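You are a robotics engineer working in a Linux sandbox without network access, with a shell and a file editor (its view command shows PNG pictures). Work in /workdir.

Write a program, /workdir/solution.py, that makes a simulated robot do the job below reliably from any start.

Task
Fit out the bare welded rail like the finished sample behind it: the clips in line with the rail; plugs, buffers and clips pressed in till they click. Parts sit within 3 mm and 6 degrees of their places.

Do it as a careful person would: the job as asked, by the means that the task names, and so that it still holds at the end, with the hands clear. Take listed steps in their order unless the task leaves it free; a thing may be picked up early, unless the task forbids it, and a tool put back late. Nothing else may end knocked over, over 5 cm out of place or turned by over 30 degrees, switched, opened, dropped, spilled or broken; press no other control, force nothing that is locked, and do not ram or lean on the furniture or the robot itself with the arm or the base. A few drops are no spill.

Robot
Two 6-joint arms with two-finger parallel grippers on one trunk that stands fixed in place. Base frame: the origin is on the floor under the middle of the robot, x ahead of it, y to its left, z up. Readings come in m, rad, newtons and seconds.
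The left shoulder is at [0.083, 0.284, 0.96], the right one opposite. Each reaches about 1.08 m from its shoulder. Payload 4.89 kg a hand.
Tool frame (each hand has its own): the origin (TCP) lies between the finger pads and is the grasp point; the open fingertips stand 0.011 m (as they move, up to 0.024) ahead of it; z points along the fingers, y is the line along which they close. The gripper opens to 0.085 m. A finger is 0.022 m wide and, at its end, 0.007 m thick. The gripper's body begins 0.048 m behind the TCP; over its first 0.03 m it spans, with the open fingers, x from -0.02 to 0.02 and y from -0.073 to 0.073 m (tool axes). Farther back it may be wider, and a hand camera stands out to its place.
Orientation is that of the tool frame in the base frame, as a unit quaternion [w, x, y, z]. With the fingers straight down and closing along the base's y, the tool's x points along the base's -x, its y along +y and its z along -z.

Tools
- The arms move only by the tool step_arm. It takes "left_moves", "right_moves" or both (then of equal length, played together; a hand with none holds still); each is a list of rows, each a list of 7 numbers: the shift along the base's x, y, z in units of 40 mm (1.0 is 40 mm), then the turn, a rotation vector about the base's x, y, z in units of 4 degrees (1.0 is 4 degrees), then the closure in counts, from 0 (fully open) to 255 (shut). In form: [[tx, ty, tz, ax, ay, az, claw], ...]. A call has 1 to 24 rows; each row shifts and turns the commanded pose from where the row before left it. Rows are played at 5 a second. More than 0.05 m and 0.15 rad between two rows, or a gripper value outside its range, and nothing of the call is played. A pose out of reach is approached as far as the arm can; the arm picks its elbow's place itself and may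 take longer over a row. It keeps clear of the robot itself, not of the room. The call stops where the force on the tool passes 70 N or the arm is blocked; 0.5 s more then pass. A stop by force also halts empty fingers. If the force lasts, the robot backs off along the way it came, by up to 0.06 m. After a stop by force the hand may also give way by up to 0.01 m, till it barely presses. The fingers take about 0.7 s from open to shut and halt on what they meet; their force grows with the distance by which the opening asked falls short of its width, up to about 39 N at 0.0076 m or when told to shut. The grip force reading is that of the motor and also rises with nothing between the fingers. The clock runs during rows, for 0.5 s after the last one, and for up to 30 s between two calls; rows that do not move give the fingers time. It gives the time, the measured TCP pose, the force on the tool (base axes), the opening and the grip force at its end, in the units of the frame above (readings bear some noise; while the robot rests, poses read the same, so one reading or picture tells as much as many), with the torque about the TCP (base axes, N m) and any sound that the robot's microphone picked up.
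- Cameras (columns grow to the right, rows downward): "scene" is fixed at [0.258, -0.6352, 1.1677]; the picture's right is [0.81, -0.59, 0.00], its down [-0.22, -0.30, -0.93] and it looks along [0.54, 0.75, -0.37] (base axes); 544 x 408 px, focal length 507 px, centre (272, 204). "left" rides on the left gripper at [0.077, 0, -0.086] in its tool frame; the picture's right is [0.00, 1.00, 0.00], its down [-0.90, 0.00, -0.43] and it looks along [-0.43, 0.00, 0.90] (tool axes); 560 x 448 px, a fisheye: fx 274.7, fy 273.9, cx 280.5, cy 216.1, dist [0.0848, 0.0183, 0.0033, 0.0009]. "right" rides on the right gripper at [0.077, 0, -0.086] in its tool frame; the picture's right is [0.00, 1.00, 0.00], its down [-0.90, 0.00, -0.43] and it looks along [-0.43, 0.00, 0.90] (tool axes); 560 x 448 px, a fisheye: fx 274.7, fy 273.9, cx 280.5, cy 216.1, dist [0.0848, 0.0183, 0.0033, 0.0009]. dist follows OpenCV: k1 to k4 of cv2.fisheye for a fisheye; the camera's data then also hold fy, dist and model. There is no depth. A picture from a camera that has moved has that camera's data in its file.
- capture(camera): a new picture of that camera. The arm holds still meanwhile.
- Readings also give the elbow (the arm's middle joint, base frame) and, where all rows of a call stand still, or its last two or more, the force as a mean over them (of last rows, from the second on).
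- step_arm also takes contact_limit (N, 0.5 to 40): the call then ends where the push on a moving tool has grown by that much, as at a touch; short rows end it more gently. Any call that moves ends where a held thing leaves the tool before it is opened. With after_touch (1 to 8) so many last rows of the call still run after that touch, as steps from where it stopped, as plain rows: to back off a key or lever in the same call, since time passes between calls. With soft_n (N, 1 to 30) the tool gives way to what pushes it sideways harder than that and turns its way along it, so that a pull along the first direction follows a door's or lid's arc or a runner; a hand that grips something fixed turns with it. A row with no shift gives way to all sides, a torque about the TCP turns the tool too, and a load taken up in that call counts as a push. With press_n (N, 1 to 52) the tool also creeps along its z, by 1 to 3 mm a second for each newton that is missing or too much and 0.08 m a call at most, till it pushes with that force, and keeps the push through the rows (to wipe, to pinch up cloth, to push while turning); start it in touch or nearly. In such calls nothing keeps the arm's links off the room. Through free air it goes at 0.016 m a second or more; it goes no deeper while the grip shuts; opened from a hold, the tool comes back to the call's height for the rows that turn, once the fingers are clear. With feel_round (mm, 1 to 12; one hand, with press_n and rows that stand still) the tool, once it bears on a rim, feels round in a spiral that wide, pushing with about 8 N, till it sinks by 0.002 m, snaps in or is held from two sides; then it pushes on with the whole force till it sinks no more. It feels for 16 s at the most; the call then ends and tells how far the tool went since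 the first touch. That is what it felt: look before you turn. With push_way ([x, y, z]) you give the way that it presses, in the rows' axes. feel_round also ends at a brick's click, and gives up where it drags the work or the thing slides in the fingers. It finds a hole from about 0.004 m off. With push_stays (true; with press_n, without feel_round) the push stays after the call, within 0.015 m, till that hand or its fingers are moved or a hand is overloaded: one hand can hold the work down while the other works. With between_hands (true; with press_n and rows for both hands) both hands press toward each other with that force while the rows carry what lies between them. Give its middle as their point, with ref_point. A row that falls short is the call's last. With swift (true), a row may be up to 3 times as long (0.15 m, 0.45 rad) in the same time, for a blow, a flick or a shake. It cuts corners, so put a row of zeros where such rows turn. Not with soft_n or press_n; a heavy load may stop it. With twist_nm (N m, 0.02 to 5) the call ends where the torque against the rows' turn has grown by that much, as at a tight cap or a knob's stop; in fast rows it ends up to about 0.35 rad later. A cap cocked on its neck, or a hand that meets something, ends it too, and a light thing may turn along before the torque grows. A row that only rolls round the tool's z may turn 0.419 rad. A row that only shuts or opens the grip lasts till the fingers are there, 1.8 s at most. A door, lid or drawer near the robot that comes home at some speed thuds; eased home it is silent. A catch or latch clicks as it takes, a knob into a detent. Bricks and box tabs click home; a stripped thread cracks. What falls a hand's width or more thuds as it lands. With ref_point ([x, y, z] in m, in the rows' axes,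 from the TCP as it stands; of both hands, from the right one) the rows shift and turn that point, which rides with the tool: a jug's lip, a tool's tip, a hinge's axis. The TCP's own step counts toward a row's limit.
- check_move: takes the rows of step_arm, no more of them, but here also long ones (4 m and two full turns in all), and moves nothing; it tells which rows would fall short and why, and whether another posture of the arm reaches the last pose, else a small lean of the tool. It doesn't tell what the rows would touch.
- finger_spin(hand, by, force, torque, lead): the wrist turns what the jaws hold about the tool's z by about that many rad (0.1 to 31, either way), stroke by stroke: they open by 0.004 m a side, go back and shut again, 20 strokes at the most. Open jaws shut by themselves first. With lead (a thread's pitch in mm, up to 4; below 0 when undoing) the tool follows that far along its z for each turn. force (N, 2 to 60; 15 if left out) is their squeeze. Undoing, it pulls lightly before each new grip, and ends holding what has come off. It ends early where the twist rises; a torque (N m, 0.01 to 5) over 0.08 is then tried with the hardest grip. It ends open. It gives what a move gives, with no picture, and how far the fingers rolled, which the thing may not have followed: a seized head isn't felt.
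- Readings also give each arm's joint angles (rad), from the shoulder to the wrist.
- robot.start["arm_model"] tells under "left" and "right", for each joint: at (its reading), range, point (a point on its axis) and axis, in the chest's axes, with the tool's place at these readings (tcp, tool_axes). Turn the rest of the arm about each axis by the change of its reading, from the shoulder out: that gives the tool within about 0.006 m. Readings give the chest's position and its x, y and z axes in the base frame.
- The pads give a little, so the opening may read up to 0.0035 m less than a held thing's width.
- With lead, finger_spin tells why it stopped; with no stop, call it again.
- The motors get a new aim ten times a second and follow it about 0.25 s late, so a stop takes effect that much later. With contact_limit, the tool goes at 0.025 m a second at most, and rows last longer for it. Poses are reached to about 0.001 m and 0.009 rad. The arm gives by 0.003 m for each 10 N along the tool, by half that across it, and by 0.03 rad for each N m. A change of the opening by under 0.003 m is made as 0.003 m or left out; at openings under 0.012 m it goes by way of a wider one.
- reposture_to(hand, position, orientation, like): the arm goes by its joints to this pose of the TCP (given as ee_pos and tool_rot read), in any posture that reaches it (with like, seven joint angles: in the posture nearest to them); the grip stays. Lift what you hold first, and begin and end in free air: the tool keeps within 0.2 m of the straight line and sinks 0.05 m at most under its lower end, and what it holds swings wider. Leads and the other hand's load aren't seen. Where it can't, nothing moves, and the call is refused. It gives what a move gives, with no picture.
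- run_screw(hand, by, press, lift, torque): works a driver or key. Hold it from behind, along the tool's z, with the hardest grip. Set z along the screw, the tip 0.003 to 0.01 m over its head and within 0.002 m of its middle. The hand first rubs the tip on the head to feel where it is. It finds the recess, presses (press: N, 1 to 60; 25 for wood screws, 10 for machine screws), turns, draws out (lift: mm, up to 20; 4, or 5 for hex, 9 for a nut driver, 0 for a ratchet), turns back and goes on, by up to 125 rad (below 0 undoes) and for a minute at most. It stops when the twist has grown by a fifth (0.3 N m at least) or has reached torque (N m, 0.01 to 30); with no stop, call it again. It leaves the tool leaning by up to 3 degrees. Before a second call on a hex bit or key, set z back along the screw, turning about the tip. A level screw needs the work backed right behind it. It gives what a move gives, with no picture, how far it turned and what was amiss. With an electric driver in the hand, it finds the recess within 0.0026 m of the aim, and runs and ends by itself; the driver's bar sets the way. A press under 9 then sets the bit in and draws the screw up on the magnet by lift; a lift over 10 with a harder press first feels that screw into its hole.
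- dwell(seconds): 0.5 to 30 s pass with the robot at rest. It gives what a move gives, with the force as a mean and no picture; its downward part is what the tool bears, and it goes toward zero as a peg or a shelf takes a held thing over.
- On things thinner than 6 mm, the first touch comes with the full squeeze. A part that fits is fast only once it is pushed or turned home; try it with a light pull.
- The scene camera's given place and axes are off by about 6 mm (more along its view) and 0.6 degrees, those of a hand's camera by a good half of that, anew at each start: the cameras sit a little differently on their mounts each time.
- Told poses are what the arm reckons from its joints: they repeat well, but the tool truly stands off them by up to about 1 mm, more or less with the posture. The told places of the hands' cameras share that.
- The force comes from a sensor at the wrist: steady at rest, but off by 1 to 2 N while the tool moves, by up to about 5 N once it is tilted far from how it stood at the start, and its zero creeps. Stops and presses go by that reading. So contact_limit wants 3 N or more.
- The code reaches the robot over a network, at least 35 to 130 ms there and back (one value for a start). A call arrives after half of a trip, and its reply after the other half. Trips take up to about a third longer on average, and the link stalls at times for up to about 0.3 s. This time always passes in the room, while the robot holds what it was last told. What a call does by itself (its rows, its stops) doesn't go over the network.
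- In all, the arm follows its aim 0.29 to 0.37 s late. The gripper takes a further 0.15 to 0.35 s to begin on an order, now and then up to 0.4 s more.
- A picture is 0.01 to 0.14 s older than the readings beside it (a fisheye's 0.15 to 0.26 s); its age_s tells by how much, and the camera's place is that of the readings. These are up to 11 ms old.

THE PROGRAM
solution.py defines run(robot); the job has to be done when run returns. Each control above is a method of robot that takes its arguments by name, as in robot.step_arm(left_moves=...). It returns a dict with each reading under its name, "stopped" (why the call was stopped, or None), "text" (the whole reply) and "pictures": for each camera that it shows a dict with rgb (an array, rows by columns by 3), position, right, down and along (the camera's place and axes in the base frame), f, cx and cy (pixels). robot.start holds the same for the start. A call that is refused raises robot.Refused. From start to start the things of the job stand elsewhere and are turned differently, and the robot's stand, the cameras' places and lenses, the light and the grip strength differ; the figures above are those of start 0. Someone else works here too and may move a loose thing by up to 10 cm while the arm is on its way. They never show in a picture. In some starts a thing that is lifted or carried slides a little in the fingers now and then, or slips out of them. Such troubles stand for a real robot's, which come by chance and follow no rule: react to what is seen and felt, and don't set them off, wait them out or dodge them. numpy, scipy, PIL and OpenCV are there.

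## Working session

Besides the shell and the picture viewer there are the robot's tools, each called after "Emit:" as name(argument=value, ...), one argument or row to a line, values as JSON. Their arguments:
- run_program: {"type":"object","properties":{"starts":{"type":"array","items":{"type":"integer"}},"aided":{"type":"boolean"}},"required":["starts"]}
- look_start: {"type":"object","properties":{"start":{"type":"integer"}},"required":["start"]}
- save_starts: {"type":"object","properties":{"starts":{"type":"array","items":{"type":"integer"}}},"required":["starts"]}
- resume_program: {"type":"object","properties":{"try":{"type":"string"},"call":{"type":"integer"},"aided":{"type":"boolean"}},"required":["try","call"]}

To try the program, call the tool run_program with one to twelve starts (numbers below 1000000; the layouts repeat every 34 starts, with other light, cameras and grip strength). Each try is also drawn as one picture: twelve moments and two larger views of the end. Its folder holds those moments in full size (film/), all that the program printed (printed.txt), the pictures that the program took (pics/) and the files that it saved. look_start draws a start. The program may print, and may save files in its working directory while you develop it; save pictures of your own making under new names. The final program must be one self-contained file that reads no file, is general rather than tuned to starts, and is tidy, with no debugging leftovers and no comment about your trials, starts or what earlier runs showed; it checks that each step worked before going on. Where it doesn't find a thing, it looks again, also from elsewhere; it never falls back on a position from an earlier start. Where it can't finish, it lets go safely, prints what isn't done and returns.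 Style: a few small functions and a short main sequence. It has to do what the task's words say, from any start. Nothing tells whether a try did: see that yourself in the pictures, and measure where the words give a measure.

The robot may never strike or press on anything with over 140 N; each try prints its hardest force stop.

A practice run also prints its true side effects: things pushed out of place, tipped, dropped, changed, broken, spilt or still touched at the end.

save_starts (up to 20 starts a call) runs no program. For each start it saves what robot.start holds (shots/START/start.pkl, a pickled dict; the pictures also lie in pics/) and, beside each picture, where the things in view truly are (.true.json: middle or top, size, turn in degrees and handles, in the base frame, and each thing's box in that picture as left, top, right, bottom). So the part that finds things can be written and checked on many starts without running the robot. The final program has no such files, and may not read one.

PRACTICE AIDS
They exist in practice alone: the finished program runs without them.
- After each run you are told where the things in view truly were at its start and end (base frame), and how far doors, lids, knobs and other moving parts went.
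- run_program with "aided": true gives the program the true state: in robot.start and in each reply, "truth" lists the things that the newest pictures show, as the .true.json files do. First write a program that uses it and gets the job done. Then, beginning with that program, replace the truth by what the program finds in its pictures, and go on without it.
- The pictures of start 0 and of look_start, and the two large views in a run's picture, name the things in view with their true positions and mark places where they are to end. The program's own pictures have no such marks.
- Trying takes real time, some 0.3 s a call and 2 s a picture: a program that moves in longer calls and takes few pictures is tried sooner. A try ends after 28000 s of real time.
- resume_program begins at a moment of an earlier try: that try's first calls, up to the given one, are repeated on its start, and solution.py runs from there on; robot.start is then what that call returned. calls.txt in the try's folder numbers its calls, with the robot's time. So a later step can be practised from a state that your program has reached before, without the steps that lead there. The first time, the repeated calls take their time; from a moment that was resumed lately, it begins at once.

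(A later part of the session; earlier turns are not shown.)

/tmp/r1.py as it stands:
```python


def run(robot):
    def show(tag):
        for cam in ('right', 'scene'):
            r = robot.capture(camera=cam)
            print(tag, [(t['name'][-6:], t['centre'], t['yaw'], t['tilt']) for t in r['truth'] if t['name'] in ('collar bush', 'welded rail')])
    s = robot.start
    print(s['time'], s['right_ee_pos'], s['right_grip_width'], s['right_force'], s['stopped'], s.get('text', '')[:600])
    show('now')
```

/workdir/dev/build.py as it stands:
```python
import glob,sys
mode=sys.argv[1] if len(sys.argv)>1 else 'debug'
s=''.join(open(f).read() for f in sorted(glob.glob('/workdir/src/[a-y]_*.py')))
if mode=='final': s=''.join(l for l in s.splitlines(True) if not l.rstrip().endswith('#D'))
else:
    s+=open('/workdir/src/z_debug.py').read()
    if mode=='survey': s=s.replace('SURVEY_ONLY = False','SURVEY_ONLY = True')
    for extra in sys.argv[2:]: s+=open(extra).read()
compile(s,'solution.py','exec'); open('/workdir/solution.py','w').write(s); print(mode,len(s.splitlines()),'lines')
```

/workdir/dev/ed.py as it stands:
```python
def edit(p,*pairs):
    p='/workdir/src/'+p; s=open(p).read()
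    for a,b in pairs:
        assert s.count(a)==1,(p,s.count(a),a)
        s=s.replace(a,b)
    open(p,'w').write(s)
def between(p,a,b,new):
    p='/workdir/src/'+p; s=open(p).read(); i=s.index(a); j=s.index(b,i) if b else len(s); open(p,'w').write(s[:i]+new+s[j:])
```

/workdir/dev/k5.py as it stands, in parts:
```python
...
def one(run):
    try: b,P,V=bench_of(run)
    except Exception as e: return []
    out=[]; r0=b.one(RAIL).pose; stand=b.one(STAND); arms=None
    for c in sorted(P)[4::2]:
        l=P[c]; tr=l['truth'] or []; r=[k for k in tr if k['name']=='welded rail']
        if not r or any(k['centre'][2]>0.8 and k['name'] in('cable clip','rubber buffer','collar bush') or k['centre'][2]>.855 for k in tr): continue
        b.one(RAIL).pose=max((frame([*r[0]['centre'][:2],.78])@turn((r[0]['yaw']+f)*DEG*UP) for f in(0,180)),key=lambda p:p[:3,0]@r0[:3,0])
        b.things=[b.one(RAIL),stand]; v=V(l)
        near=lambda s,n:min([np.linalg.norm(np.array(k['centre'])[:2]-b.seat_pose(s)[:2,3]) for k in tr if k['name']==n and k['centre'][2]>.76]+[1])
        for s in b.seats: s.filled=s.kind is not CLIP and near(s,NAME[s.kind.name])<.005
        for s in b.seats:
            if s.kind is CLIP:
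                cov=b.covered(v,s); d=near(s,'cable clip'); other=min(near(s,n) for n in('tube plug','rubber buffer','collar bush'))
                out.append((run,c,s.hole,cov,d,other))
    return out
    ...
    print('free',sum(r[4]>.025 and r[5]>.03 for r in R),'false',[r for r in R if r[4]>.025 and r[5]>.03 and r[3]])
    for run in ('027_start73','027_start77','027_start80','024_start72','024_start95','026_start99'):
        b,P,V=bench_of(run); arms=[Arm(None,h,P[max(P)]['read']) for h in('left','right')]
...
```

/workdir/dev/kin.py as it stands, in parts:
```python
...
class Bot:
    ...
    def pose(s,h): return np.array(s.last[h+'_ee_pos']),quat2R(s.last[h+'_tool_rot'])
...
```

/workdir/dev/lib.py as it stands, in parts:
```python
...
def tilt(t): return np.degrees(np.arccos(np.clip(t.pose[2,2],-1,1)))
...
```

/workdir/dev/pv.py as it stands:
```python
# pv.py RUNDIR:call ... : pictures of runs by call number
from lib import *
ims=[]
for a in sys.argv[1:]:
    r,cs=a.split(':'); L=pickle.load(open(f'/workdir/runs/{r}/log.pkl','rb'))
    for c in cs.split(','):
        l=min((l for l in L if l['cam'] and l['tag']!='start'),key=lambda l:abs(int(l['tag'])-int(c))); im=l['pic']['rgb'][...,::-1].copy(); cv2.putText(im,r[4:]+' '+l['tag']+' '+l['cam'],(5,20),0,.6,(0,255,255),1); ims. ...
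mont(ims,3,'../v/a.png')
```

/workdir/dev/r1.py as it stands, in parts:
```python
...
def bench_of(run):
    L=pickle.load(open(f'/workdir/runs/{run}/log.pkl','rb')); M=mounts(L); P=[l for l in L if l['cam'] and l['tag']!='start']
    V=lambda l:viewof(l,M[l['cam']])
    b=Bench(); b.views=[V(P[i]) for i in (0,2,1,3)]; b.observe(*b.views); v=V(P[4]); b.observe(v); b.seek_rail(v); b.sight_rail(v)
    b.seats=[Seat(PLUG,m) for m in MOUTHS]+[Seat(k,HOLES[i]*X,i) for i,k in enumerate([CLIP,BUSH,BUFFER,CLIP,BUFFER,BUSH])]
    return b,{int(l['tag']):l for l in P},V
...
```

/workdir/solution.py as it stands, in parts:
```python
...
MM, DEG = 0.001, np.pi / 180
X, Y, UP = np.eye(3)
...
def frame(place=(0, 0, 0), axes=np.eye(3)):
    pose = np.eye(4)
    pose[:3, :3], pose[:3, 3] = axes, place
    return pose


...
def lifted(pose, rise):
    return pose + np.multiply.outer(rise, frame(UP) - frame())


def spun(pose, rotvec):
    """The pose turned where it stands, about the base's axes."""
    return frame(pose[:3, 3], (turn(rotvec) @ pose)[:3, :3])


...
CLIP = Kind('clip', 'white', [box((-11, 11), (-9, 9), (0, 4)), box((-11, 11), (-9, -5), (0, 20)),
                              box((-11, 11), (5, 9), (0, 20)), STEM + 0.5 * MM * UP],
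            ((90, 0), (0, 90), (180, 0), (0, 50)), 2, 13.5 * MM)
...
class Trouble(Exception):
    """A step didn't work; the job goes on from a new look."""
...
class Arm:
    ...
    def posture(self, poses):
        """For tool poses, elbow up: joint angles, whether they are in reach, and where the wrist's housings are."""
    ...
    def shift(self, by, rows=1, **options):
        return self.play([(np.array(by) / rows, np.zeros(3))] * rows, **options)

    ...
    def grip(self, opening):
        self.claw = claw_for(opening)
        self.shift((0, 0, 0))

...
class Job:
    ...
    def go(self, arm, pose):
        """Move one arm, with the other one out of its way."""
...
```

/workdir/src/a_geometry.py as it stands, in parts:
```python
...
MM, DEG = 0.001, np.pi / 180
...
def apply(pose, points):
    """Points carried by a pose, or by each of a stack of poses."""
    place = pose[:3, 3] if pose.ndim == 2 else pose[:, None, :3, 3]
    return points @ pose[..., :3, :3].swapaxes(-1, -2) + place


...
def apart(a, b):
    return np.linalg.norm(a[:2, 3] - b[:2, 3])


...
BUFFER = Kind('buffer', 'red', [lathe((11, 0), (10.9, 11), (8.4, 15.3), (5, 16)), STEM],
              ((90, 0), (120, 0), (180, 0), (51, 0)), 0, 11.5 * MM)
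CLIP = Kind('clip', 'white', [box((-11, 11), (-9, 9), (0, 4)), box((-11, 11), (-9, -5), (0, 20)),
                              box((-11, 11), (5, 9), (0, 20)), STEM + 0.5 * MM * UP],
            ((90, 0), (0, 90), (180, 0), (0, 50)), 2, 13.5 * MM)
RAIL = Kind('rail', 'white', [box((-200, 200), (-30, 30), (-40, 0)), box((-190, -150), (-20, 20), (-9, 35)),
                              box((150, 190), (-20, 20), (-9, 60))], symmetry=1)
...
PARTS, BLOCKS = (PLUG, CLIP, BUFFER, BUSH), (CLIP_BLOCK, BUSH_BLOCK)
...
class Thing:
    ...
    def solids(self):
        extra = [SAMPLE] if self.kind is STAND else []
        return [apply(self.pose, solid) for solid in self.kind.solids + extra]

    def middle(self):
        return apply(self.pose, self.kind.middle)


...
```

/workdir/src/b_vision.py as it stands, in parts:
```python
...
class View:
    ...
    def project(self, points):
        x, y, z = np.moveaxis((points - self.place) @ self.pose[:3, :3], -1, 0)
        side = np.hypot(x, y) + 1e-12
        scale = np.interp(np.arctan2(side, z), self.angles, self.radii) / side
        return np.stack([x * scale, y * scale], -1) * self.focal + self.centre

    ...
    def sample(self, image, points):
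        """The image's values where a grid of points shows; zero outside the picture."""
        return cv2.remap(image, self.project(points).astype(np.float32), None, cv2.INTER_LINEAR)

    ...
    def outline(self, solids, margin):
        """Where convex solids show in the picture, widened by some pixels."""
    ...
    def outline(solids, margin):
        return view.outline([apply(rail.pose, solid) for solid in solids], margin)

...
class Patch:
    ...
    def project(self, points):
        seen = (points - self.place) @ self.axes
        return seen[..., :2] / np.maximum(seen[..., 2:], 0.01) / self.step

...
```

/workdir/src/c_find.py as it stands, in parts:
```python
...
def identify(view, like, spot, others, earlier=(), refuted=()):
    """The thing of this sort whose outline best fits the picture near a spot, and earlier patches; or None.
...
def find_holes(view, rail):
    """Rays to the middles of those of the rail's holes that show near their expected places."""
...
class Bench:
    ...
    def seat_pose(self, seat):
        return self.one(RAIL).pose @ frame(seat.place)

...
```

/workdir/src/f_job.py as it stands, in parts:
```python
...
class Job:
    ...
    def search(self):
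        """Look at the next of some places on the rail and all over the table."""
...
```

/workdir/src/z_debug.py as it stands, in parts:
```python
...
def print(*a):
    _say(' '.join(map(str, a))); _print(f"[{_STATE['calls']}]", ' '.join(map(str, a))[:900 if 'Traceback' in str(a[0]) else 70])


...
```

```bash
cd /workdir/dev; export OMP_NUM_THREADS=1 OPENBLAS_NUM_THREADS=1; python3 - <<'E'
s=open('k5.py').read()
s=s.replace("out.append((run,c,s.hole,cov,d,other))","""pose=b.seat_pose(s); g=apply(pose,np.dstack([*np.mgrid[-8:9,-8:9]*MM,np.zeros((17,17))])); rail=b.one(RAIL)
                why='told' if cov else 'far' if apart(v.pose,pose)>min(.3,2*(v.place[2]-pose[2,3])) else 'unclear' if v.sample(v.clear,g).min()<.9 else 'noholes' if not find_holes(v,rail.pose) else 'seen' if s.hole in find_holes(v,rail.pose) else 'upright' if v.sample(v.outline(rail.solids()[1:],2),g).max()>.1 else 'stand' if v.sample(v.outline(stand.solids(),2),g).max()>.1 else 'part'
                out.append((run,c,s.hole,cov,d,other,why))""")
s=s[:s.index("    for run in ('027")]+"    import collections; print(collections.Counter((r[2],r[6]) for r in R if r[4]<.006))\n"
open('k6.py','w').write(s)
E
time python3 k6.py
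```

```text
clip there 80 told 22
free 202 false []
Counter({(3, 'told'): 17, (3, 'far'): 15, (0, 'far'): 13, (0, 'unclear'): 12, (3, 'unclear'): 9, (0, 'told'): 5, (0, 'noholes'): 5, (3, 'noholes'): 4})
real	2m22.436s
user	4m23.602s
sys	0m4.443s
```

```bash
cd /workdir; cat > dev/x_clip.py <<'E'


_ins, _seen = Job.insert, []


def _insert(self, move):
    g = np.random.default_rng(int(move.arm.pose()[0, 3] * 1e5))
    if move.kind is CLIP and move.seat not in _seen:
        _seen.append(move.seat)
        arm, skew = move.arm, g.uniform(-25, 25)
        seated = spun(move.goal, skew * DEG * UP) @ np.linalg.inv(move.hold)
        if not arm.posture(lifted(seated, 0.02))[1]:
            seated = move.goal @ np.linalg.inv(move.hold)
        off = np.r_[g.normal(0, 0.001, 2), 0]
        h = g.uniform(0.002, 0.02)
        self.go(arm, frame(off) @ lifted(seated, h - move.kind.low[2]))
        arm.grip(move.width + 0.012); arm.shift((0, 0, 0), 2)
        raise Trouble(f'test drop {move.kind.name} {h * 1000:.0f} skew {skew:.0f}')
    _ins(self, move)


Job.insert = _insert
E
cp -r src src_v8; python3 dev/build.py final; cp solution.py final_v8.py; python3 dev/build.py debug dev/x_clip.py
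```

```text
final 1443 lines
debug 1569 lines
```

Emit:
run_program(
  starts=[88,69,71,74,82,99],
  aided=true,
)

```text
start 88: the program ran to its end; ended at 667 s after 346 calls; force stops 0; side effects: none; picture: runs/028_start88/film.png
truly, at the start (base frame, m): welded rail middle [0.856, -0.047, 0.79], turned 90.0 degrees; collar bush middle [0.695, 0.08, 0.763], turned 33.0 degrees; collar bush middle [0.639, -0.238, 0.763], turned 99.0 degrees; tube plug middle [0.628, -0.369, 0.751], turned -90.0 degrees; rubber buffer middle [0.631, 0.214, 0.751], turned 32.0 degrees; cable clip middle [0.734, 0.195, 0.763], turned -106.0 degrees; tube plug middle [0.691, -0.051, 0.751], turned 157.0 degrees; rubber buffer middle [0.767, -0.024, 0.751], turned 159.0 degrees; cable clip middle [0.663, 0.025, 0.749], turned 29.0 degrees; clip block middle [0.741, 0.219, 0.749], turned -106.0 degrees; bush block middle [0.7, -0.15, 0.761], turned -90.0 degrees
truly, at the end (base frame, m): welded rail middle [0.854, -0.049, 0.79], turned 90.0 degrees; collar bush middle [0.855, 0.061, 0.767], turned 32.0 degrees; collar bush middle [0.854, -0.114, 0.767], turned 151.0 degrees; tube plug middle [0.853, -0.219, 0.813], turned -91.0 degrees; rubber buffer middle [0.854, 0.017, 0.784], turned 177.0 degrees; cable clip middle [0.853, -0.159, 0.785], turned -90.0 degrees; tube plug middle [0.855, 0.121, 0.838], turned 180.0 degrees; rubber buffer middle [0.854, -0.071, 0.784], turned -119.0 degrees; cable clip middle [0.854, -0.027, 0.785], turned 89.0 degrees
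[83] Trouble: test drop clip 6 skew 19
[104] Trouble: missed the clip
[170] Trouble: test drop clip 6 skew -15
[346] The rail is fitted out like the sample.
[346] END t=667 cpu=78

start 69: the program ran to its end; ended at 653 s after 344 calls; force stops 0; side effects: none; picture: runs/028_start69/film.png
truly, at the start (base frame, m): welded rail middle [0.897, -0.008, 0.79], turned 89.0 degrees; collar bush middle [0.817, 0.03, 0.763], turned -179.0 degrees; collar bush middle [0.694, -0.042, 0.763], turned 163.0 degrees; tube plug middle [0.627, 0.06, 0.751], turned 58.0 degrees; rubber buffer middle [0.827, 0.11, 0.751], turned 43.0 degrees; cable clip middle [0.7, 0.125, 0.763], turned -90.0 degrees; tube plug middle [0.768, -0.139, 0.751], turned 173.0 degrees; rubber buffer middle [0.767, 0.254, 0.751], turned -19.0 degrees; cable clip middle [0.7, 0.075, 0.763], turned -90.0 degrees; bush block middle [0.7, -0.15, 0.761], turned -90.0 degrees; clip block middle [0.7, 0.15, 0.749], turned -90.0 degrees
truly, at the end (base frame, m): welded rail middle [0.897, -0.008, 0.79], turned 89.0 degrees; collar bush middle [0.899, 0.102, 0.767], turned -117.0 degrees; collar bush middle [0.896, -0.074, 0.767], turned -168.0 degrees; tube plug middle [0.9, 0.162, 0.838], turned 89.0 degrees; rubber buffer middle [0.896, -0.03, 0.784], turned -171.0 degrees; cable clip middle [0.895, -0.118, 0.785], turned -91.0 degrees; tube plug middle [0.894, -0.178, 0.813], turned 179.0 degrees; rubber buffer middle [0.898, 0.058, 0.784], turned 164.0 degrees; cable clip middle [0.897, 0.014, 0.785], turned -91.0 degrees
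[82] Trouble: test drop clip 12 skew 11
[148] Trouble: test drop clip 13 skew -19
[344] The rail is fitted out like the sample.
[344] END t=653 cpu=79

start 71: the program ran to its end; ended at 854 s after 423 calls; force stops 0; side effects: none; picture: runs/028_start71/film.png
truly, at the start (base frame, m): welded rail middle [0.985, -0.022, 0.79], turned -97.0 degrees; collar bush middle [0.738, -0.024, 0.763], turned -43.0 degrees; collar bush middle [0.863, -0.033, 0.763], turned 21.0 degrees; tube plug middle [0.864, -0.217, 0.751], turned 63.0 degrees; rubber buffer middle [0.863, 0.257, 0.751], turned 137.0 degrees; cable clip middle [0.761, 0.147, 0.763], turned -81.0 degrees; tube plug middle [0.735, -0.352, 0.751], turned -174.0 degrees; rubber buffer middle [0.886, 0.079, 0.751], turned 130.0 degrees; cable clip middle [0.806, 0.009, 0.749], turned -67.0 degrees; clip block middle [0.757, 0.172, 0.749], turned -81.0 degrees; bush block middle [0.8, -0.15, 0.761], turned -90.0 degrees
truly, at the end (base frame, m): welded rail middle [0.984, -0.023, 0.79], turned -97.0 degrees; collar bush middle [0.992, 0.042, 0.767], turned -83.0 degrees; collar bush middle [0.971, -0.132, 0.767], turned -27.0 degrees; tube plug middle [0.964, -0.191, 0.838], turned 83.0 degrees; rubber buffer middle [0.987, -0.001, 0.784], turned 51.0 degrees; cable clip middle [0.982, -0.045, 0.785], turned -97.0 degrees; tube plug middle [1.005, 0.146, 0.813], turned -96.0 degrees; rubber buffer middle [0.976, -0.088, 0.784], turned 177.0 degrees; cable clip middle [0.998, 0.087, 0.785], turned 83.0 degrees
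[86] Trouble: test drop clip 17 skew -12
[166] Trouble: test drop clip 6 skew 5
[206] Trouble: missed the clip
[230] Trouble: the clip is no longer where it was
[423] The rail is fitted out like the sample.
[423] END t=854 cpu=107

start 74: the program ran to its end; ended at 961 s after 565 calls; force stops 0; side effects: none; picture: runs/028_start74/film.png
truly, at the start (base frame, m): welded rail middle [0.901, -0.019, 0.79], turned 86.0 degrees; collar bush middle [0.62, -0.138, 0.763], turned -117.0 degrees; collar bush middle [0.662, -0.25, 0.763], turned 30.0 degrees; tube plug middle [0.902, -0.278, 0.751], turned 154.0 degrees; rubber buffer middle [0.638, 0.268, 0.751], turned -34.0 degrees; cable clip middle [0.742, 0.166, 0.763], turned -101.0 degrees; tube plug middle [0.76, -0.331, 0.751], turned 0.0 degrees; rubber buffer middle [0.818, 0.016, 0.751], turned -46.0 degrees; cable clip middle [0.692, -0.031, 0.749], turned 56.0 degrees; bush block middle [0.7, -0.15, 0.761], turned -90.0 degrees; clip block middle [0.747, 0.19, 0.749], turned -101.0 degrees
truly, at the end (base frame, m): welded rail middle [0.899, -0.021, 0.79], turned 85.0 degrees; collar bush middle [0.894, -0.087, 0.767], turned -75.0 degrees; collar bush middle [0.908, 0.088, 0.767], turned 33.0 degrees; tube plug middle [0.913, 0.148, 0.838], turned 85.0 degrees; rubber buffer middle [0.904, 0.045, 0.784], turned 157.0 degrees; cable clip middle [0.901, 0.001, 0.785], turned -94.0 degrees; tube plug middle [0.885, -0.191, 0.813], turned -5.0 degrees; rubber buffer middle [0.897, -0.043, 0.784], turned -105.0 degrees; cable clip middle [0.89, -0.131, 0.785], turned 85.0 degrees
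[86] Trouble: test drop clip 19 skew 19
[158] Trouble: test drop clip 10 skew -16
[176] Trouble: the clip is no longer where it was
[406] Trouble: the buffer does not go into its hole
[565] The rail is fitted out like the sample.
[565] END t=961 cpu=112

start 82: the program ran to its end; ended at 1122 s after 562 calls; force stops 0; side effects: none; picture: runs/028_start82/film.png
truly, at the start (base frame, m): welded rail middle [0.939, -0.022, 0.79], turned -95.0 degrees; collar bush middle [0.857, -0.007, 0.763], turned 129.0 degrees; collar bush middle [0.824, -0.293, 0.763], turned -135.0 degrees; tube plug middle [0.839, -0.182, 0.751], turned -134.0 degrees; rubber buffer middle [0.786, 0.283, 0.751], turned 11.0 degrees; cable clip middle [0.755, 0.1, 0.763], turned -91.0 degrees; tube plug middle [0.77, -0.416, 0.751], turned 65.0 degrees; rubber buffer middle [0.788, 0.033, 0.754], turned 18.0 degrees; cable clip middle [0.859, -0.112, 0.749], turned 59.0 degrees; clip block middle [0.755, 0.125, 0.749], turned -91.0 degrees; bush block middle [0.75, -0.15, 0.761], turned -90.0 degrees
truly, at the end (base frame, m): welded rail middle [0.939, -0.022, 0.79], turned -95.0 degrees; collar bush middle [0.944, 0.043, 0.767], turned 72.0 degrees; collar bush middle [0.931, -0.132, 0.767], turned 174.0 degrees; tube plug middle [0.926, -0.191, 0.838], turned 175.0 degrees; rubber buffer middle [0.941, 0.0, 0.784], turned 162.0 degrees; cable clip middle [0.948, 0.088, 0.785], turned 86.0 degrees; tube plug middle [0.953, 0.148, 0.813], turned 85.0 degrees; rubber buffer middle [0.934, -0.088, 0.784], turned -158.0 degrees; cable clip middle [0.938, -0.044, 0.785], turned 86.0 degrees
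[103] Trouble: test drop clip 18 skew 25
[203] Trouble: test drop clip 17 skew -17
[285] Trouble: the clip has not gone home
[296] Trouble: the clip is no longer where it was
[562] The rail is fitted out like the sample.
[562] END t=1122 cpu=155

start 99: the program ran to its end; ended at 680 s after 355 calls; force stops 0; side effects: none; picture: runs/028_start99/film.png
truly, at the start (base frame, m): welded rail middle [0.824, 0.006, 0.79], turned 177.0 degrees; collar bush middle [0.658, -0.212, 0.763], turned 143.0 degrees; collar bush middle [0.881, -0.175, 0.763], turned 138.0 degrees; tube plug middle [0.865, -0.088, 0.751], turned -171.0 degrees; rubber buffer middle [0.607, 0.257, 0.751], turned -50.0 degrees; cable clip middle [0.827, 0.168, 0.749], turned -21.0 degrees; tube plug middle [0.693, -0.311, 0.751], turned -5.0 degrees; rubber buffer middle [0.901, 0.139, 0.751], turned 21.0 degrees; cable clip middle [0.811, 0.102, 0.749], turned 115.0 degrees; bush block middle [0.7, -0.1, 0.761], turned -90.0 degrees; clip block middle [0.7, 0.2, 0.749], turned -90.0 degrees
truly, at the end (base frame, m): welded rail middle [0.821, 0.005, 0.79], turned 178.0 degrees; collar bush middle [0.712, 0.009, 0.767], turned 149.0 degrees; collar bush middle [0.888, 0.003, 0.767], turned 146.0 degrees; tube plug middle [0.991, -0.002, 0.813], turned 88.0 degrees; rubber buffer middle [0.843, 0.004, 0.784], turned 89.0 degrees; cable clip middle [0.799, 0.006, 0.785], turned -3.0 degrees; tube plug middle [0.652, 0.012, 0.838], turned -2.0 degrees; rubber buffer middle [0.755, 0.008, 0.784], turned -79.0 degrees; cable clip middle [0.931, 0.001, 0.785], turned -2.0 degrees
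[91] Trouble: test drop clip 8 skew -16
[179] Trouble: test drop clip 16 skew -1
[355] The rail is fitted out like the sample.
[355] END t=680 cpu=73
```

```bash
cd /workdir; grep -n "" runs/028_start74/trace.txt | cut -c1-170 | awk -F: '{print}' | grep -B42 -A22 "does not go into" | cut -c1-150; echo ------; grep -B16 -A14 "not gone home" runs/028_start82/trace.txt | cut -c1-150
```

```text
51:[204 422s] hover clip [ 721.6 -408.4  749. ] tilt 90 x 143 err [ 0.6 -0.4  0. ] y142 t90
52:[204 422s] move right cost 2.0 pick az 53 lean -37 -> [-110.   -0.   -0.] [ 892.  -129.9] az -5 lean 53 short 3.6
53:[210 433s] gripped w 22.1 off [-0.6  0.2  0. ] f [-0.3 -0.2 -0.4]
54:[211 434s] lifted load=[ 0.2  0.1 -1.1]
55:[214 442s] sighted [0, 1, 2, 4] [899.7 -21.2 779.3] 85.4 err [-0.3 -0.2 -0.7] y85 t0
56:[214 442s] held err [-0.4  0.3 -0.9] y85 t1
57:[221 451s] peck [0. 0.] depth 6.2 off [-0.4  0.1] f [0.  0.5 0.6] tq [29. 12. 41.]
58:[230 464s] gripped w 22.1 off [ 0.  -0.1  0.3] f [0.3 1.  0.3]
59:[233 468s] pressed [-2.3 -1.6 18.1] click True
60:[240 484s] hover buffer [637.1 268.6 751. ] tilt 90 x 56 err [-0.9  0.6  0. ] y-34 t90
61:[240 484s] move left cost 1.2 pick az -34 lean -37 -> [66.  0.  0.] [905.   44.6] az -20 lean 53 short 5.0
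62:[246 493s] gripped w 20.7 off [ 0.4 -0.7  0.6] f [-0.9 -0.6  0. ]
63:[247 495s] lifted load=[-0.8 -0.7 -0.2]
64:[249 500s] sighted [1, 2, 4, 5] [898.8 -21.4 779.8] 84.9 err [-1.2  0.6 -0.2] y85 t0
65:[249 500s] held err [-0.4 -0.7 -0.8] y161 t1
66:[256 509s] peck [0. 0.] depth 3.5 off [ 0.9 -0.1] f [-1.4  0.5  3.8] tq [-11.  14. -18.]
67:[262 516s] peck [-1.4  0. ] depth 0.7 off [-0.1 -0.1] f [ 0.2 -0.1  1.1] tq [ -6.  17. -13.]
68:[266 521s] peck [1.4 0. ] depth 3.5 off [-0.4  0.1] f [-1.9  0.8  3.3] tq [ -7.  20. -16.]
69:[272 528s] peck [-0.7 -1.2] depth 3.0 off [0.6 0.1] f [1.9 0.5 4.5] tq [ -6.  15. -12.]
70:[278 534s] peck [-0.7  1.2] depth 1.0 off [ 0.3 -0.1] f [-0.5  0.3  6.9] tq [ -7.  13. -14.]
71:[284 541s] peck [ 0.7 -1.2] depth 2.9 off [0.2 0.2] f [-1.   0.9  4.5] tq [ -7.  15. -12.]
72:[290 548s] peck [0.7 1.2] depth 3.5 off [-0.8 -0.9] f [-0.2 -1.6  3.1] tq [ -6.  18. -12.]
73:[296 555s] peck [-2.8  0. ] depth 0.9 off [ 0.5 -0.2] f [ 0.2 -0.2  1.3] tq [ -6.  16. -10.]
74:[302 562s] peck [2.8 0. ] depth 0.8 off [0.7 0.6] f [0.1 0.  0.8] tq [ -4.  23. -13.]
75:[308 569s] peck [-2.1 -1.2] depth 0.4 off [-0.2  0.2] f [-0.2  0.3  1.2] tq [ -7.  19. -14.]
76:[314 576s] peck [-2.1  1.2] depth 2.5 off [ 0.6 -0.9] f [ 0.1 -0.2  4. ] tq [-15.  10. -18.]
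77:[320 582s] peck [ 2.1 -1.2] depth 2.1 off [-0.9  0.7] f [-1.7  1.2  6.2] tq [ -9.  16. -16.]
78:[326 589s] peck [2.1 1.2] depth 0.9 off [ 0.5 -0.3] f [0.1 0.1 0.7] tq [ -5.  22. -14.]
79:[332 596s] peck [ 0.  -2.4] depth 0.8 off [ 0.1 -0.1] f [-1.4  0.1  8.2] tq [ -9.  11. -10.]
80:[338 603s] peck [0.  2.4] depth 0.7 off [ 0.3 -0.2] f [-0.2 -0.4  0.6] tq [-1. 18. -8.]
81:[341 607s] peck [-3.5 -1.2] depth 0.8 off [-0.   0.4] f [0.6 0.1 1.5] tq [ -6.  23. -16.]
82:[347 614s] peck [-3.5  1.2] depth 0.7 off [ 0.4 -0.1] f [-0.1  0.4  1.6] tq [ -6.  26. -17.]
83:[353 620s] peck [ 3.5 -1.2] depth 0.9 off [-0.3 -0. ] f [-1.1  0.7  7.8] tq [-12.  11. -16.]
84:[359 627s] peck [3.5 1.2] depth 0.9 off [ 0.3 -0. ] f [-1.2  0.7  7.1] tq [-13.   8. -18.]
85:[365 634s] peck [-1.4 -2.4] depth 0.7 off [-0.7 -0. ] f [0.6 0.7 1.3] tq [-13.  23. -23.]
86:[371 641s] peck [-1.4  2.4] depth 1.0 off [ 0.3 -0.1] f [0.  0.5 0.7] tq [-10.  17. -18.]
87:[377 648s] peck [ 1.4 -2.4] depth 0.8 off [0.2 0.1] f [0.2 0.5 0.7] tq [ -9.  20. -17.]
88:[383 654s] peck [1.4 2.4] depth 0.9 off [-0.1 -0.2] f [-0.4  0.2  6.1] tq [ -7.  13. -13.]
89:[389 662s] peck [-4.2  0. ] depth 0.9 off [-0.4 -0.8] f [0.8 0.1 0.9] tq [ -8.  20. -17.]
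90:[395 668s] peck [4.2 0. ] depth 0.8 off [ 0.4 -0.3] f [0.2 0.  1. ] tq [ -7.  20. -17.]
91:[399 673s] peck [-2.8 -2.4] depth 0.8 off [-0.4 -0.2] f [ 0.8 -0.4  1.6] tq [ -3.  28. -15.]
92:[405 680s] peck [-2.8  2.4] depth 0.9 off [-0.7 -0.6] f [-0.2  0.5  0.9] tq [ -9.  20. -17.]
93:Trouble: the buffer does not go into its hole
94:[419 708s] sighted [1, 2, 4, 5] [899.2 -21.6 779.7] 85.3 err [ 0.2 -0.6 -0.3] y85 t0
95:[422 722s] hover buffer [816.8  17.  751. ] tilt 90 x 44 err [-1.2  1.   0. ] y-46 t90
96:[422 722s] move left cost 2.2 pick az -46 lean 12 -> None [640.  80.] az -30 lean 12 short 0.0
97:[428 736s] gripped w 20.7 off [ 0.8 -0.4  0.2] f [ 0.1 -0.5 -0.1]
98:[429 738s] lifted load=[ 0.1 -0.7 -0.7]
99:[437 756s] hover buffer [640.6  74.1 751. ] tilt 90 x 60 err [-0.4  0.1  0. ] y-120 t90
100:[437 756s] move right cost 1.1 pick az -30 lean -37 -> [-22.  -0.  -0.] [897.4 -43.5] az 40 lean 53 short 5.0
101:[443 766s] gripped w 20.7 off [-0.7  0.1  0.3] f [-0.2 -0.3  0.3]
102:[444 767s] lifted load=[ 0.5  0.  -0.6]
103:[447 775s] sighted [1, 2, 4, 5] [899.5 -21.1 779.4] 85.3 err [ 0.5 -0.1 -0.6] y85 t0
104:[447 775s] held err [-0.7  0.1 -0.7] y-104 t1
105:[454 784s] peck [0. 0.] depth 2.8 off [-0.   0.8] f [-1.1 -0.7  4.9] tq [29.  1. 39.]
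106:[460 791s] peck [-1.4  0. ] depth 6.0 off [0.1 0.6] f [ 0.4  0.2 -0.2] tq [25.  4. 35.]
107:[468 803s] touch right az 25 lean 24 height 2.3
108:[471 807s] pressed [-3.2 -1.4 18.7] click True
109:[476 820s] hover buffer [638.2 265.  751. ] tilt 90 x 57 err [ 1.2 -1.   0. ] y-123 t90
110:[476 820s] move left cost 3.5 pick az -213 lean 37 -> [66.  0.  0.] [904.9  44.7] az -215 lean -53 short 5.0
111:[480 827s] gripped w 20.4 off [-0.1  0.1 -0.2] f [-0.4  0.3 -0.8]
112:[481 828s] lifted load=[-0.2  0.2 -1.2]
113:[483 833s] sighted [1, 4] [900.2 -22.  780.5] 85.3 err [ 1.2 -1.   0.5] y85 t0
114:[483 833s] held err [-0.1  0.   2.1] y157 t0
115:[490 842s] peck [0. 0.] depth -1.2 off [ 0.4 -0.3] f [ 0.6 -0.5  1.7] tq [  0.  23. -10.]
------
[217 457s] sighted [1, 2, 4, 5] [940.9 -22.4 781. ] -94.6 err [ 0.9 -0.4  1. ] y-95 t0
[220 471s] hover clip [949.8  87.3 786. ] tilt 0 x -95 err [ 1.8  0.3 -0. ] y78 t0
[220 471s] move right cost 9.6 pick az 52 lean 47 -> None [840.  80.] az 52 lean 47 short 0.0
[226 483s] gripped w 17.9 off [-0.4 -0.1 -0.3] f [ 0.2  0.1 -0.3]
[227 485s] lifted load=[ 0.  -0.1 -1.1]
[235 504s] hover clip [851.3  74.2 749. ] tilt 90 x -131 err [12.3 -4.8 -6. ] y52 t0
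[238 515s] hover clip [846.4  72.8 749. ] tilt 90 x -130 err [ 7.4 -6.2 -6. ] y52 t0
[238 515s] move left cost 2.2 pick az -220 lean -37 -> [-110.   -0.   -0.] [949.8  87.3] az -5 lean 53 short 3.6
[244 527s] gripped w 22.0 off [0.6 0.2 0. ] f [ 0.   0.5 -0.2]
[245 529s] lifted load=[ 0.3  0.4 -0.7]
[248 537s] sighted [0, 1, 2, 4] [939.9 -22.7 780.3] -94.7 err [-0.1 -0.7  0.3] y-95 t0
[248 537s] held err [ 6.5 -0.3 -8.9] y-95 t90
[255 546s] peck [0. 0.] depth 6.4 off [-0.6  0.4] f [ 0.6 -0.2  0.1] tq [13.  6. 11.]
[264 559s] gripped w 22.0 off [-0.5 -0.4 -0.3] f [ 0.  -0.5  0.4]
[274 571s] pressed [-3.1  0.8 53.9] click False
[284 584s] touch left az -5 lean 37 height -7.7
Trouble: the clip has not gone home
[293 612s] sighted [1, 2, 4, 5] [937.6 -22.4 779.6] -94.8 err [-2.4 -0.4 -0.4] y-95 t0
Trouble: the clip is no longer where it was
[304 654s] sighted [1, 2, 4, 5] [939.6 -22.6 779.9] -94.6 err [-0.4 -0.6 -0.1] y-95 t0
[309 674s] hover clip [948.5  87.  784.9] tilt 0 x -95 err [ 9.5 -1.  -4.1] y-94 t90
[309 674s] move right cost 10.4 pick az 52 lean 47 -> None [720. 320.] az 52 lean 47 short 0.0
[315 687s] gripped w 32.8 off [ 0.2 -0.5  0.2] f [ 0.   0.2 -0.1]
[316 689s] lifted load=[ 0.   0.3 -0.8]
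[325 712s] hover clip [719.6 328.4 749. ] tilt 90 x -116 err [-0.4 -0.6  0. ] y-116 t90
[327 718s] hover clip [719.7 328.4 749. ] tilt 90 x -116 err [-0.3 -0.6  0. ] y-116 t90
[327 718s] move left cost 4.1 pick az -26 lean -0 -> None [680. -40.] az -90 lean -0 short 0.0
[333 730s] gripped w 22.0 off [-0.9  0.1 -0.9] f [-0.2 -0.6 -0.1]
[334 732s] lifted load=[ 0.  -0.8 -0.6]
[342 752s] hover clip [680.5 -36.2 749. ] tilt 90 x 180 err [ 0.5 -1.2  0. ] y180 t90
[342 752s] move right cost 3.0 pick az 90 lean -37 -> [-110.   -0.   -0.] [948.5  87. ] az -5 lean 53 short 3.6
```

```bash
cd /workdir/dev; export OMP_NUM_THREADS=1 OPENBLAS_NUM_THREADS=1; ls ../runs/028*/log.pkl; ls ../runs/0{09,10,11}*/log.pkl | wc -l; sed -n 20,40p s1.py; python3 pv.py 028_start82:220,235,238; python3 - <<'E'
import glob,re,collections
C=collections.defaultdict(collections.Counter)
for f in sorted(glob.glob('/workdir/runs/02[0-8]*/trace.txt')):
    n=0;k=None
    for l in open(f):
        m=re.search(r'hover (\w+)',l)
        if m: k=m[1]
        if ' peck ' in l: n+=1
        elif n: C[k][n]+=1; n=0
for k in C: print(k,sorted(C[k].items()))
E
```

```text
../runs/028_start69/log.pkl
../runs/028_start71/log.pkl
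../runs/028_start74/log.pkl
../runs/028_start82/log.pkl
../runs/028_start88/log.pkl
../runs/028_start99/log.pkl
34
    for v in V[4:]: b.observe(v)
    b.sight_rail(V[-1])
    return b,V,truth(L,s)
def one(s):
    t=time.time(); b,V,T=survey(s)
    out=[]; used=[]
    for th in b.things:
        k,e=match(th,T)
        if k is None: continue
        d=np.linalg.norm(e)
        per={'plug':90,'bush':1e-9,'buffer':360,'rail':360}.get(th.kind.name,180); dy=(yawof(th)-k['yaw']+per/2)%per-per/2
        if d>15: out.append(f"FALSE {th.kind.name} {th.middle()} T{tilt(th):.0f}"); continue
        used.append(id(k))
        if d>4 or abs(tilt(th)-k['tilt'])>15 or abs(dy)>12 and th.kind is not BUFFER: out.append(f"{th.kind.name} {e} y{dy:.0f} T{tilt(th):.0f}/{k['tilt']}")
    out+= [f"MISS {k['name']} {k['centre']}" for k in T if id(k) not in used]
    cv2.imwrite(f'../v/s{s}.png',np.vstack([np.hstack([draw(v,b.things,1.5)[:560] for v in vv]) for vv in ((V[0],V[2]),(V[1],V[3]))]))
    pickle.dump([(t.kind.name,t.pose) for t in b.things],open(f'../v/b{s}.pkl','wb'))
    r=b.one(RAIL); k,e=match(r,T)
    return f"{s} n{len(V)} {time.time()-t:.0f}s rail {e} "+'; '.join(out)
if __name__=='__main__':
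    S=list(map(int,sys.argv[1:])) or range(34)
plug [(1, 90), (3, 6), (5, 4), (27, 1)]
clip [(1, 75), (2, 3), (3, 2), (5, 1), (27, 3)]
buffer [(1, 65), (2, 6), (3, 7), (4, 1), (5, 2), (6, 1), (7, 2), (8, 1), (27, 1)]
bush [(1, 76), (2, 4), (3, 1)]
```

View /workdir/v/a.png

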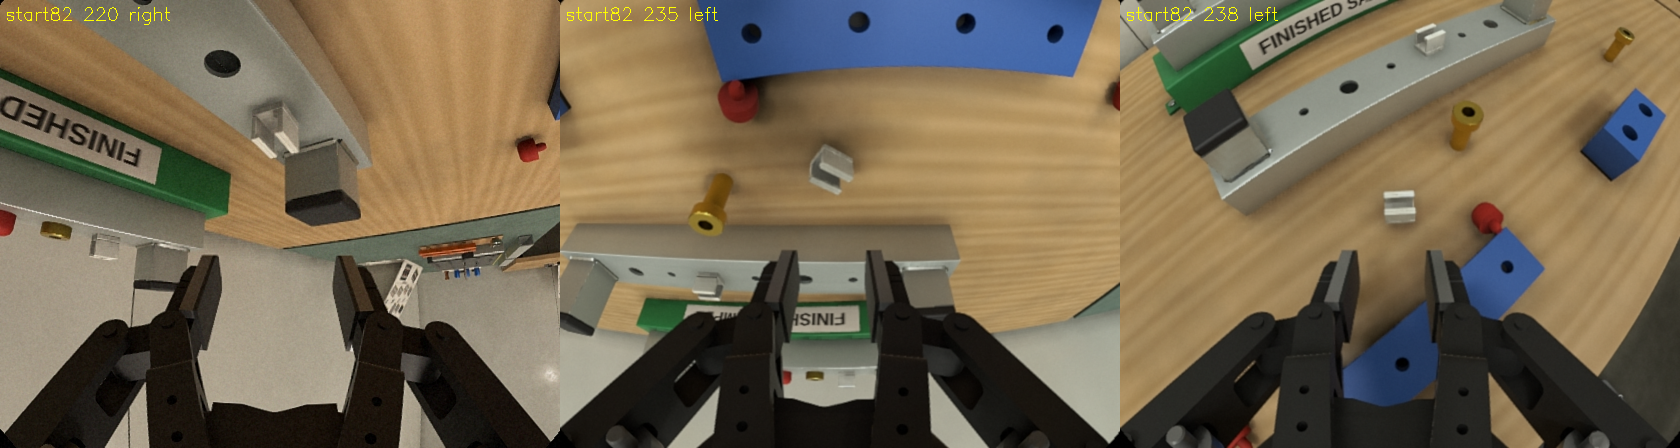

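```bash
cd /workdir/dev; export OMP_NUM_THREADS=1 OPENBLAS_NUM_THREADS=1; cat > k7.py <<'E'
# k7.py: clips and buffers on the table, with and without the upright stance
from r1 import *
from multiprocessing import Pool
def one(run):
    try: b,P,V=bench_of(run)
    except Exception as e: return []
    fix=[t for t in b.things if t.kind not in PARTS]; out=[]
    for c in sorted(P):
        l=P[c]; v=None
        for k in l['truth'] or []:
            kind={'cable clip':CLIP,'rubber buffer':BUFFER}.get(k['name']); p=np.array(k['centre'])
            if not kind or p[2]>.77 or np.linalg.norm(p-l['pic']['position'])>.22: continue
            v=v or V(l); px=v.project(p)
            if not(100<px[0]<460 and 40<px[1]<240): continue
            base=list(kind.rests); res=[]
            for rests in (base,base+[np.eye(4)]):
                kind.rests=rests; t=identify(v,kind,p,fix); res.append(t and (round(tilt(t)),round(np.linalg.norm(t.middle()-p)*1000,1)))
            kind.rests=base; out.append((run,c,kind.name,k['tilt'],p[2],*res))
    return out
if __name__=='__main__':
    runs=['028_start82','028_start74','028_start71','028_start88','028_start69','028_start99','026_start68','026_start74','026_start82','024_start72','024_start95','027_start73']
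    with Pool(2) as p: R=sum(p.map(one,runs,1),[])
    print(len(R)); [print(r) for r in R if r[5]!=r[6] or r[3]<20 and r[4]<.76]
E
time python3 k7.py
```

```text
95
('028_start82', 235, 'clip', 0, np.float64(0.755), (90, np.float64(14.6)), (0, np.float64(0.6)))
('028_start82', 238, 'clip', 0, np.float64(0.755), (180, np.float64(4.4)), (180, np.float64(4.4)))
('028_start71', 196, 'clip', 0, np.float64(0.755), (90, np.float64(10.1)), (0, np.float64(1.2)))
('028_start71', 198, 'clip', 0, np.float64(0.755), (180, np.float64(3.1)), (0, np.float64(0.8)))
('028_start71', 200, 'clip', 0, np.float64(0.755), (90, np.float64(11.5)), (0, np.float64(1.1)))
real	4m9.569s
user	7m32.152s
sys	0m12.336s
```

```bash
cd /workdir/dev; python3 - <<'E'
from ed import *
edit('a_geometry.py',("((90, 0), (120, 0), (180, 0), (51, 0)), 0","((90, 0), (120, 0), (180, 0), (51, 0), (0, 0)), 0"),
("((90, 0), (0, 90), (180, 0), (0, 50)), 2","((90, 0), (0, 90), (180, 0), (0, 50), (0, 0)), 2"))
E
cd ..; rm -rf src_v8; cp -r src src_v8; python3 dev/build.py final; cp solution.py final_v8.py; grep -n "note(\|#D\|open(\|pickle\|truth\|imwrite" solution.py; awk 'length>120' solution.py | wc -l; python3 -m pyflakes solution.py 2>&1 | head; grep -n "#" solution.py | cut -c1-150; diff final_v5.py solution.py
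```

```text
final 1443 lines
0
python3.13: No module named pyflakes
25:# ---------------------------------------------------------------- geometry
96:# ---------------------------------------------------------------- the things of the job
104:    rests: tuple = ((0, 0),)      # stable poses, likeliest first, as turns about x and y in degrees
105:    symmetry: int = 2             # equal poses in a turn about its z; 0 if round
106:    grip: float = 0.0             # height at which the pads take it
145:    patches: tuple = ()           # the cut-outs of the last pictures that it was fitted to
146:    perch: 'Seat' = None          # the seat on which it lies loose, squarely or askew
188:# ---------------------------------------------------------------- pictures
403:# ---------------------------------------------------------------- finding things
725:# ---------------------------------------------------------------- the arms
907:# ---------------------------------------------------------------- planning
910:SLACK = 10 * MM      # how much wider than a part the fingers stand before and after holding it
917:    hold: np.ndarray             # the part's pose in the tool frame
920:    least: float                 # the narrowest opening that counts as holding it
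927:    pick: np.ndarray = None      # the tool's pose at the beginning
928:    goal: np.ndarray = None      # the part's pose at the end
929:    short: float = 0.0           # how far above the goal the fingers have to stop
1053:        if part.pose[2, 2] < -0.9 and abs(rest[2, 2]) < 0.9:      # turned a little too little, it falls into this rest
1113:# ---------------------------------------------------------------- the job
1128:    # -- getting about and looking
1212:    # -- handling the parts
1378:    # -- the sequence
14a15
> from scipy.ndimage import median_filter
122c123
<               ((90, 0), (120, 0), (180, 0), (51, 0)), 0, 11.5 * MM)
---
>               ((90, 0), (120, 0), (180, 0), (51, 0), (0, 0)), 0, 11.5 * MM)
125c126
<             ((90, 0), (0, 90), (180, 0), (0, 50)), 2, 13.5 * MM)
---
>             ((90, 0), (0, 90), (180, 0), (0, 50), (0, 0)), 2, 13.5 * MM)
144a146
>     perch: 'Seat' = None          # the seat on which it lies loose, squarely or askew
296c298
<     slope[..., 2] -= cv2.blur(slope[..., 2], (15, 1))
---
>     slope[..., 2] -= median_filter(slope[..., 2] * usable, (1, 15))
442c444
<     """How a thing may stand at a spot (on the table, a fixture or a mouth, in a hole), and the doubt of each."""
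---
>     """How a thing may stand at a spot (on the table, on a fixture or in a hole), and the doubt of each."""
456,459d457
<     for mouth in MOUTHS if view.backdrop and like is PLUG else ():
<         if over(view.backdrop.pose @ frame(mouth), 0.016):
<             top = view.backdrop.pose[2, 3] + mouth[2]
<             yield from ((like, frame((top + proud) * UP), top, 1) for proud in (7 * MM, 14 * MM))
633,635c631,656
<                 view = against_rail(views[-1], self.one(RAIL), self.known())
<                 for spot in blobs(view, kind, self.known()):
<                     self.add(identify(view, kind, spot, self.known()))
---
>                 self.seek_stray(views[-1], kind)
> 
>     def seek_stray(self, view, kind):
>         """Look on the rail for a plug or clip, which its colour doesn't give away there."""
>         for seat in self.seats:
>             free = seat.kind is kind and not seat.filled and all(thing.perch is not seat for thing in self.things)
>             if free and self.covered(view, seat):
>                 self.things.append(Thing(kind, self.seat_pose(seat), perch=seat))
>                 return
>         view = against_rail(view, self.one(RAIL), self.known())
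>         for spot in blobs(view, kind, self.known()):
>             self.add(identify(view, kind, spot, self.known()))
> 
>     def covered(self, view, seat):
>         """Whether a near view shows a part on a seat: a plug darkens the whole mouth, a clip hides the hole."""
>         pose, rail = self.seat_pose(seat), self.one(RAIL)
>         grid = apply(pose, np.dstack([*np.mgrid[-30:31, -30:31] * MM, np.zeros((61, 61))]))
>         if apart(view.pose, pose) > min(0.3, 2 * (view.place[2] - pose[2, 3])):
>             return False
>         if seat.kind is PLUG:
>             dark = view.sample(ramp(-view.tones[..., 2], 0.3, 0.45) * view.clear, grid)
>             return cv2.blur(dark, (39, 39))[20:-20, 20:-20].max() > 0.96
>         in_the_way = rail.solids()[1:] + [solid for thing in self.known(but=rail) for solid in thing.solids()]
>         in_sight = view.sample(view.clear * (1 - view.outline(in_the_way, 2)), grid[22:-22, 22:-22]).min() > 0.9
>         holes = find_holes(view, rail.pose)
>         return in_sight and bool(holes) and seat.hole not in holes
646a668,670
>         if thing.perch:
>             thing.pose = self.seat_pose(thing.perch)
>             return thing.perch.hole not in find_holes(view, self.one(RAIL).pose)
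921,925d944
< def hover(pose, rise=0.07):
<     """A pose above a working pose from which the camera sees the work past the fingertips."""
<     return frame(rise * (UP - (pose[2, 0] > 0) * pose[:3, 2] * [1.3, 1.3, 0])) @ pose
< 
< 
1044c1063
<     ground = ground if ground < apply(part.pose, part.kind.points)[:, 2].min() + 12 * MM else TABLE
---
>     ground = ground if ground < apply(part.pose, part.kind.points)[:, 2].min() + 15 * MM else TABLE
1047,1048c1066,1069
<     moves = [] if doubt else list(picks(arms, grips(part.kind, part.pose, ground), part, terrain))
<     best = cheapest(carried(move, targets, terrain, seats=seats) for move in moves)
---
>     ways = [replace(grip, width=grip.width + doubt, least=grip.least - doubt / 2)
>             for grip in grips(part.kind, part.pose, ground) if part.perch or not doubt]
>     moves = list(picks(arms, ways, part, terrain))
>     best = None if doubt else cheapest(carried(move, targets, terrain, seats=seats) for move in moves)
1133a1155,1160
>     def look_over(self, arm, pose, rise):
>         """A view from above a working pose, from where the camera sees the work past the fingertips."""
>         over = frame(rise * (UP - (pose[2, 0] > 0) * pose[:3, 2] * [1.3, 1.3, 0])) @ pose
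>         self.go(arm, arm.tool_at(arm.raised(over, TABLE)))
>         return arm.view()
> 
1192,1193c1219
<             self.go(arm, hover(planned))
<             view = arm.view()
---
>             view = self.look_over(arm, planned, 0.07)
1262c1288
<         self.go(arm, hover(lifted(move.goal @ np.linalg.inv(move.hold), stem), 0.055))
---
>         view = self.look_over(arm, lifted(move.goal @ np.linalg.inv(move.hold), stem), 0.055)
1264d1289
<         view = arm.view()
1283c1308
<         """Lower the held part's stem at points round the aim till it sinks in."""
---
>         """Lower the held part's stem at points round the aim till it sinks in, or meets something on the hole."""
1292,1293c1317,1318
<             if height < stem - 3.8 * MM:
<                 return True
---
>             if not -3.8 * MM < height - stem < 6 * MM:
>                 return height < stem
```

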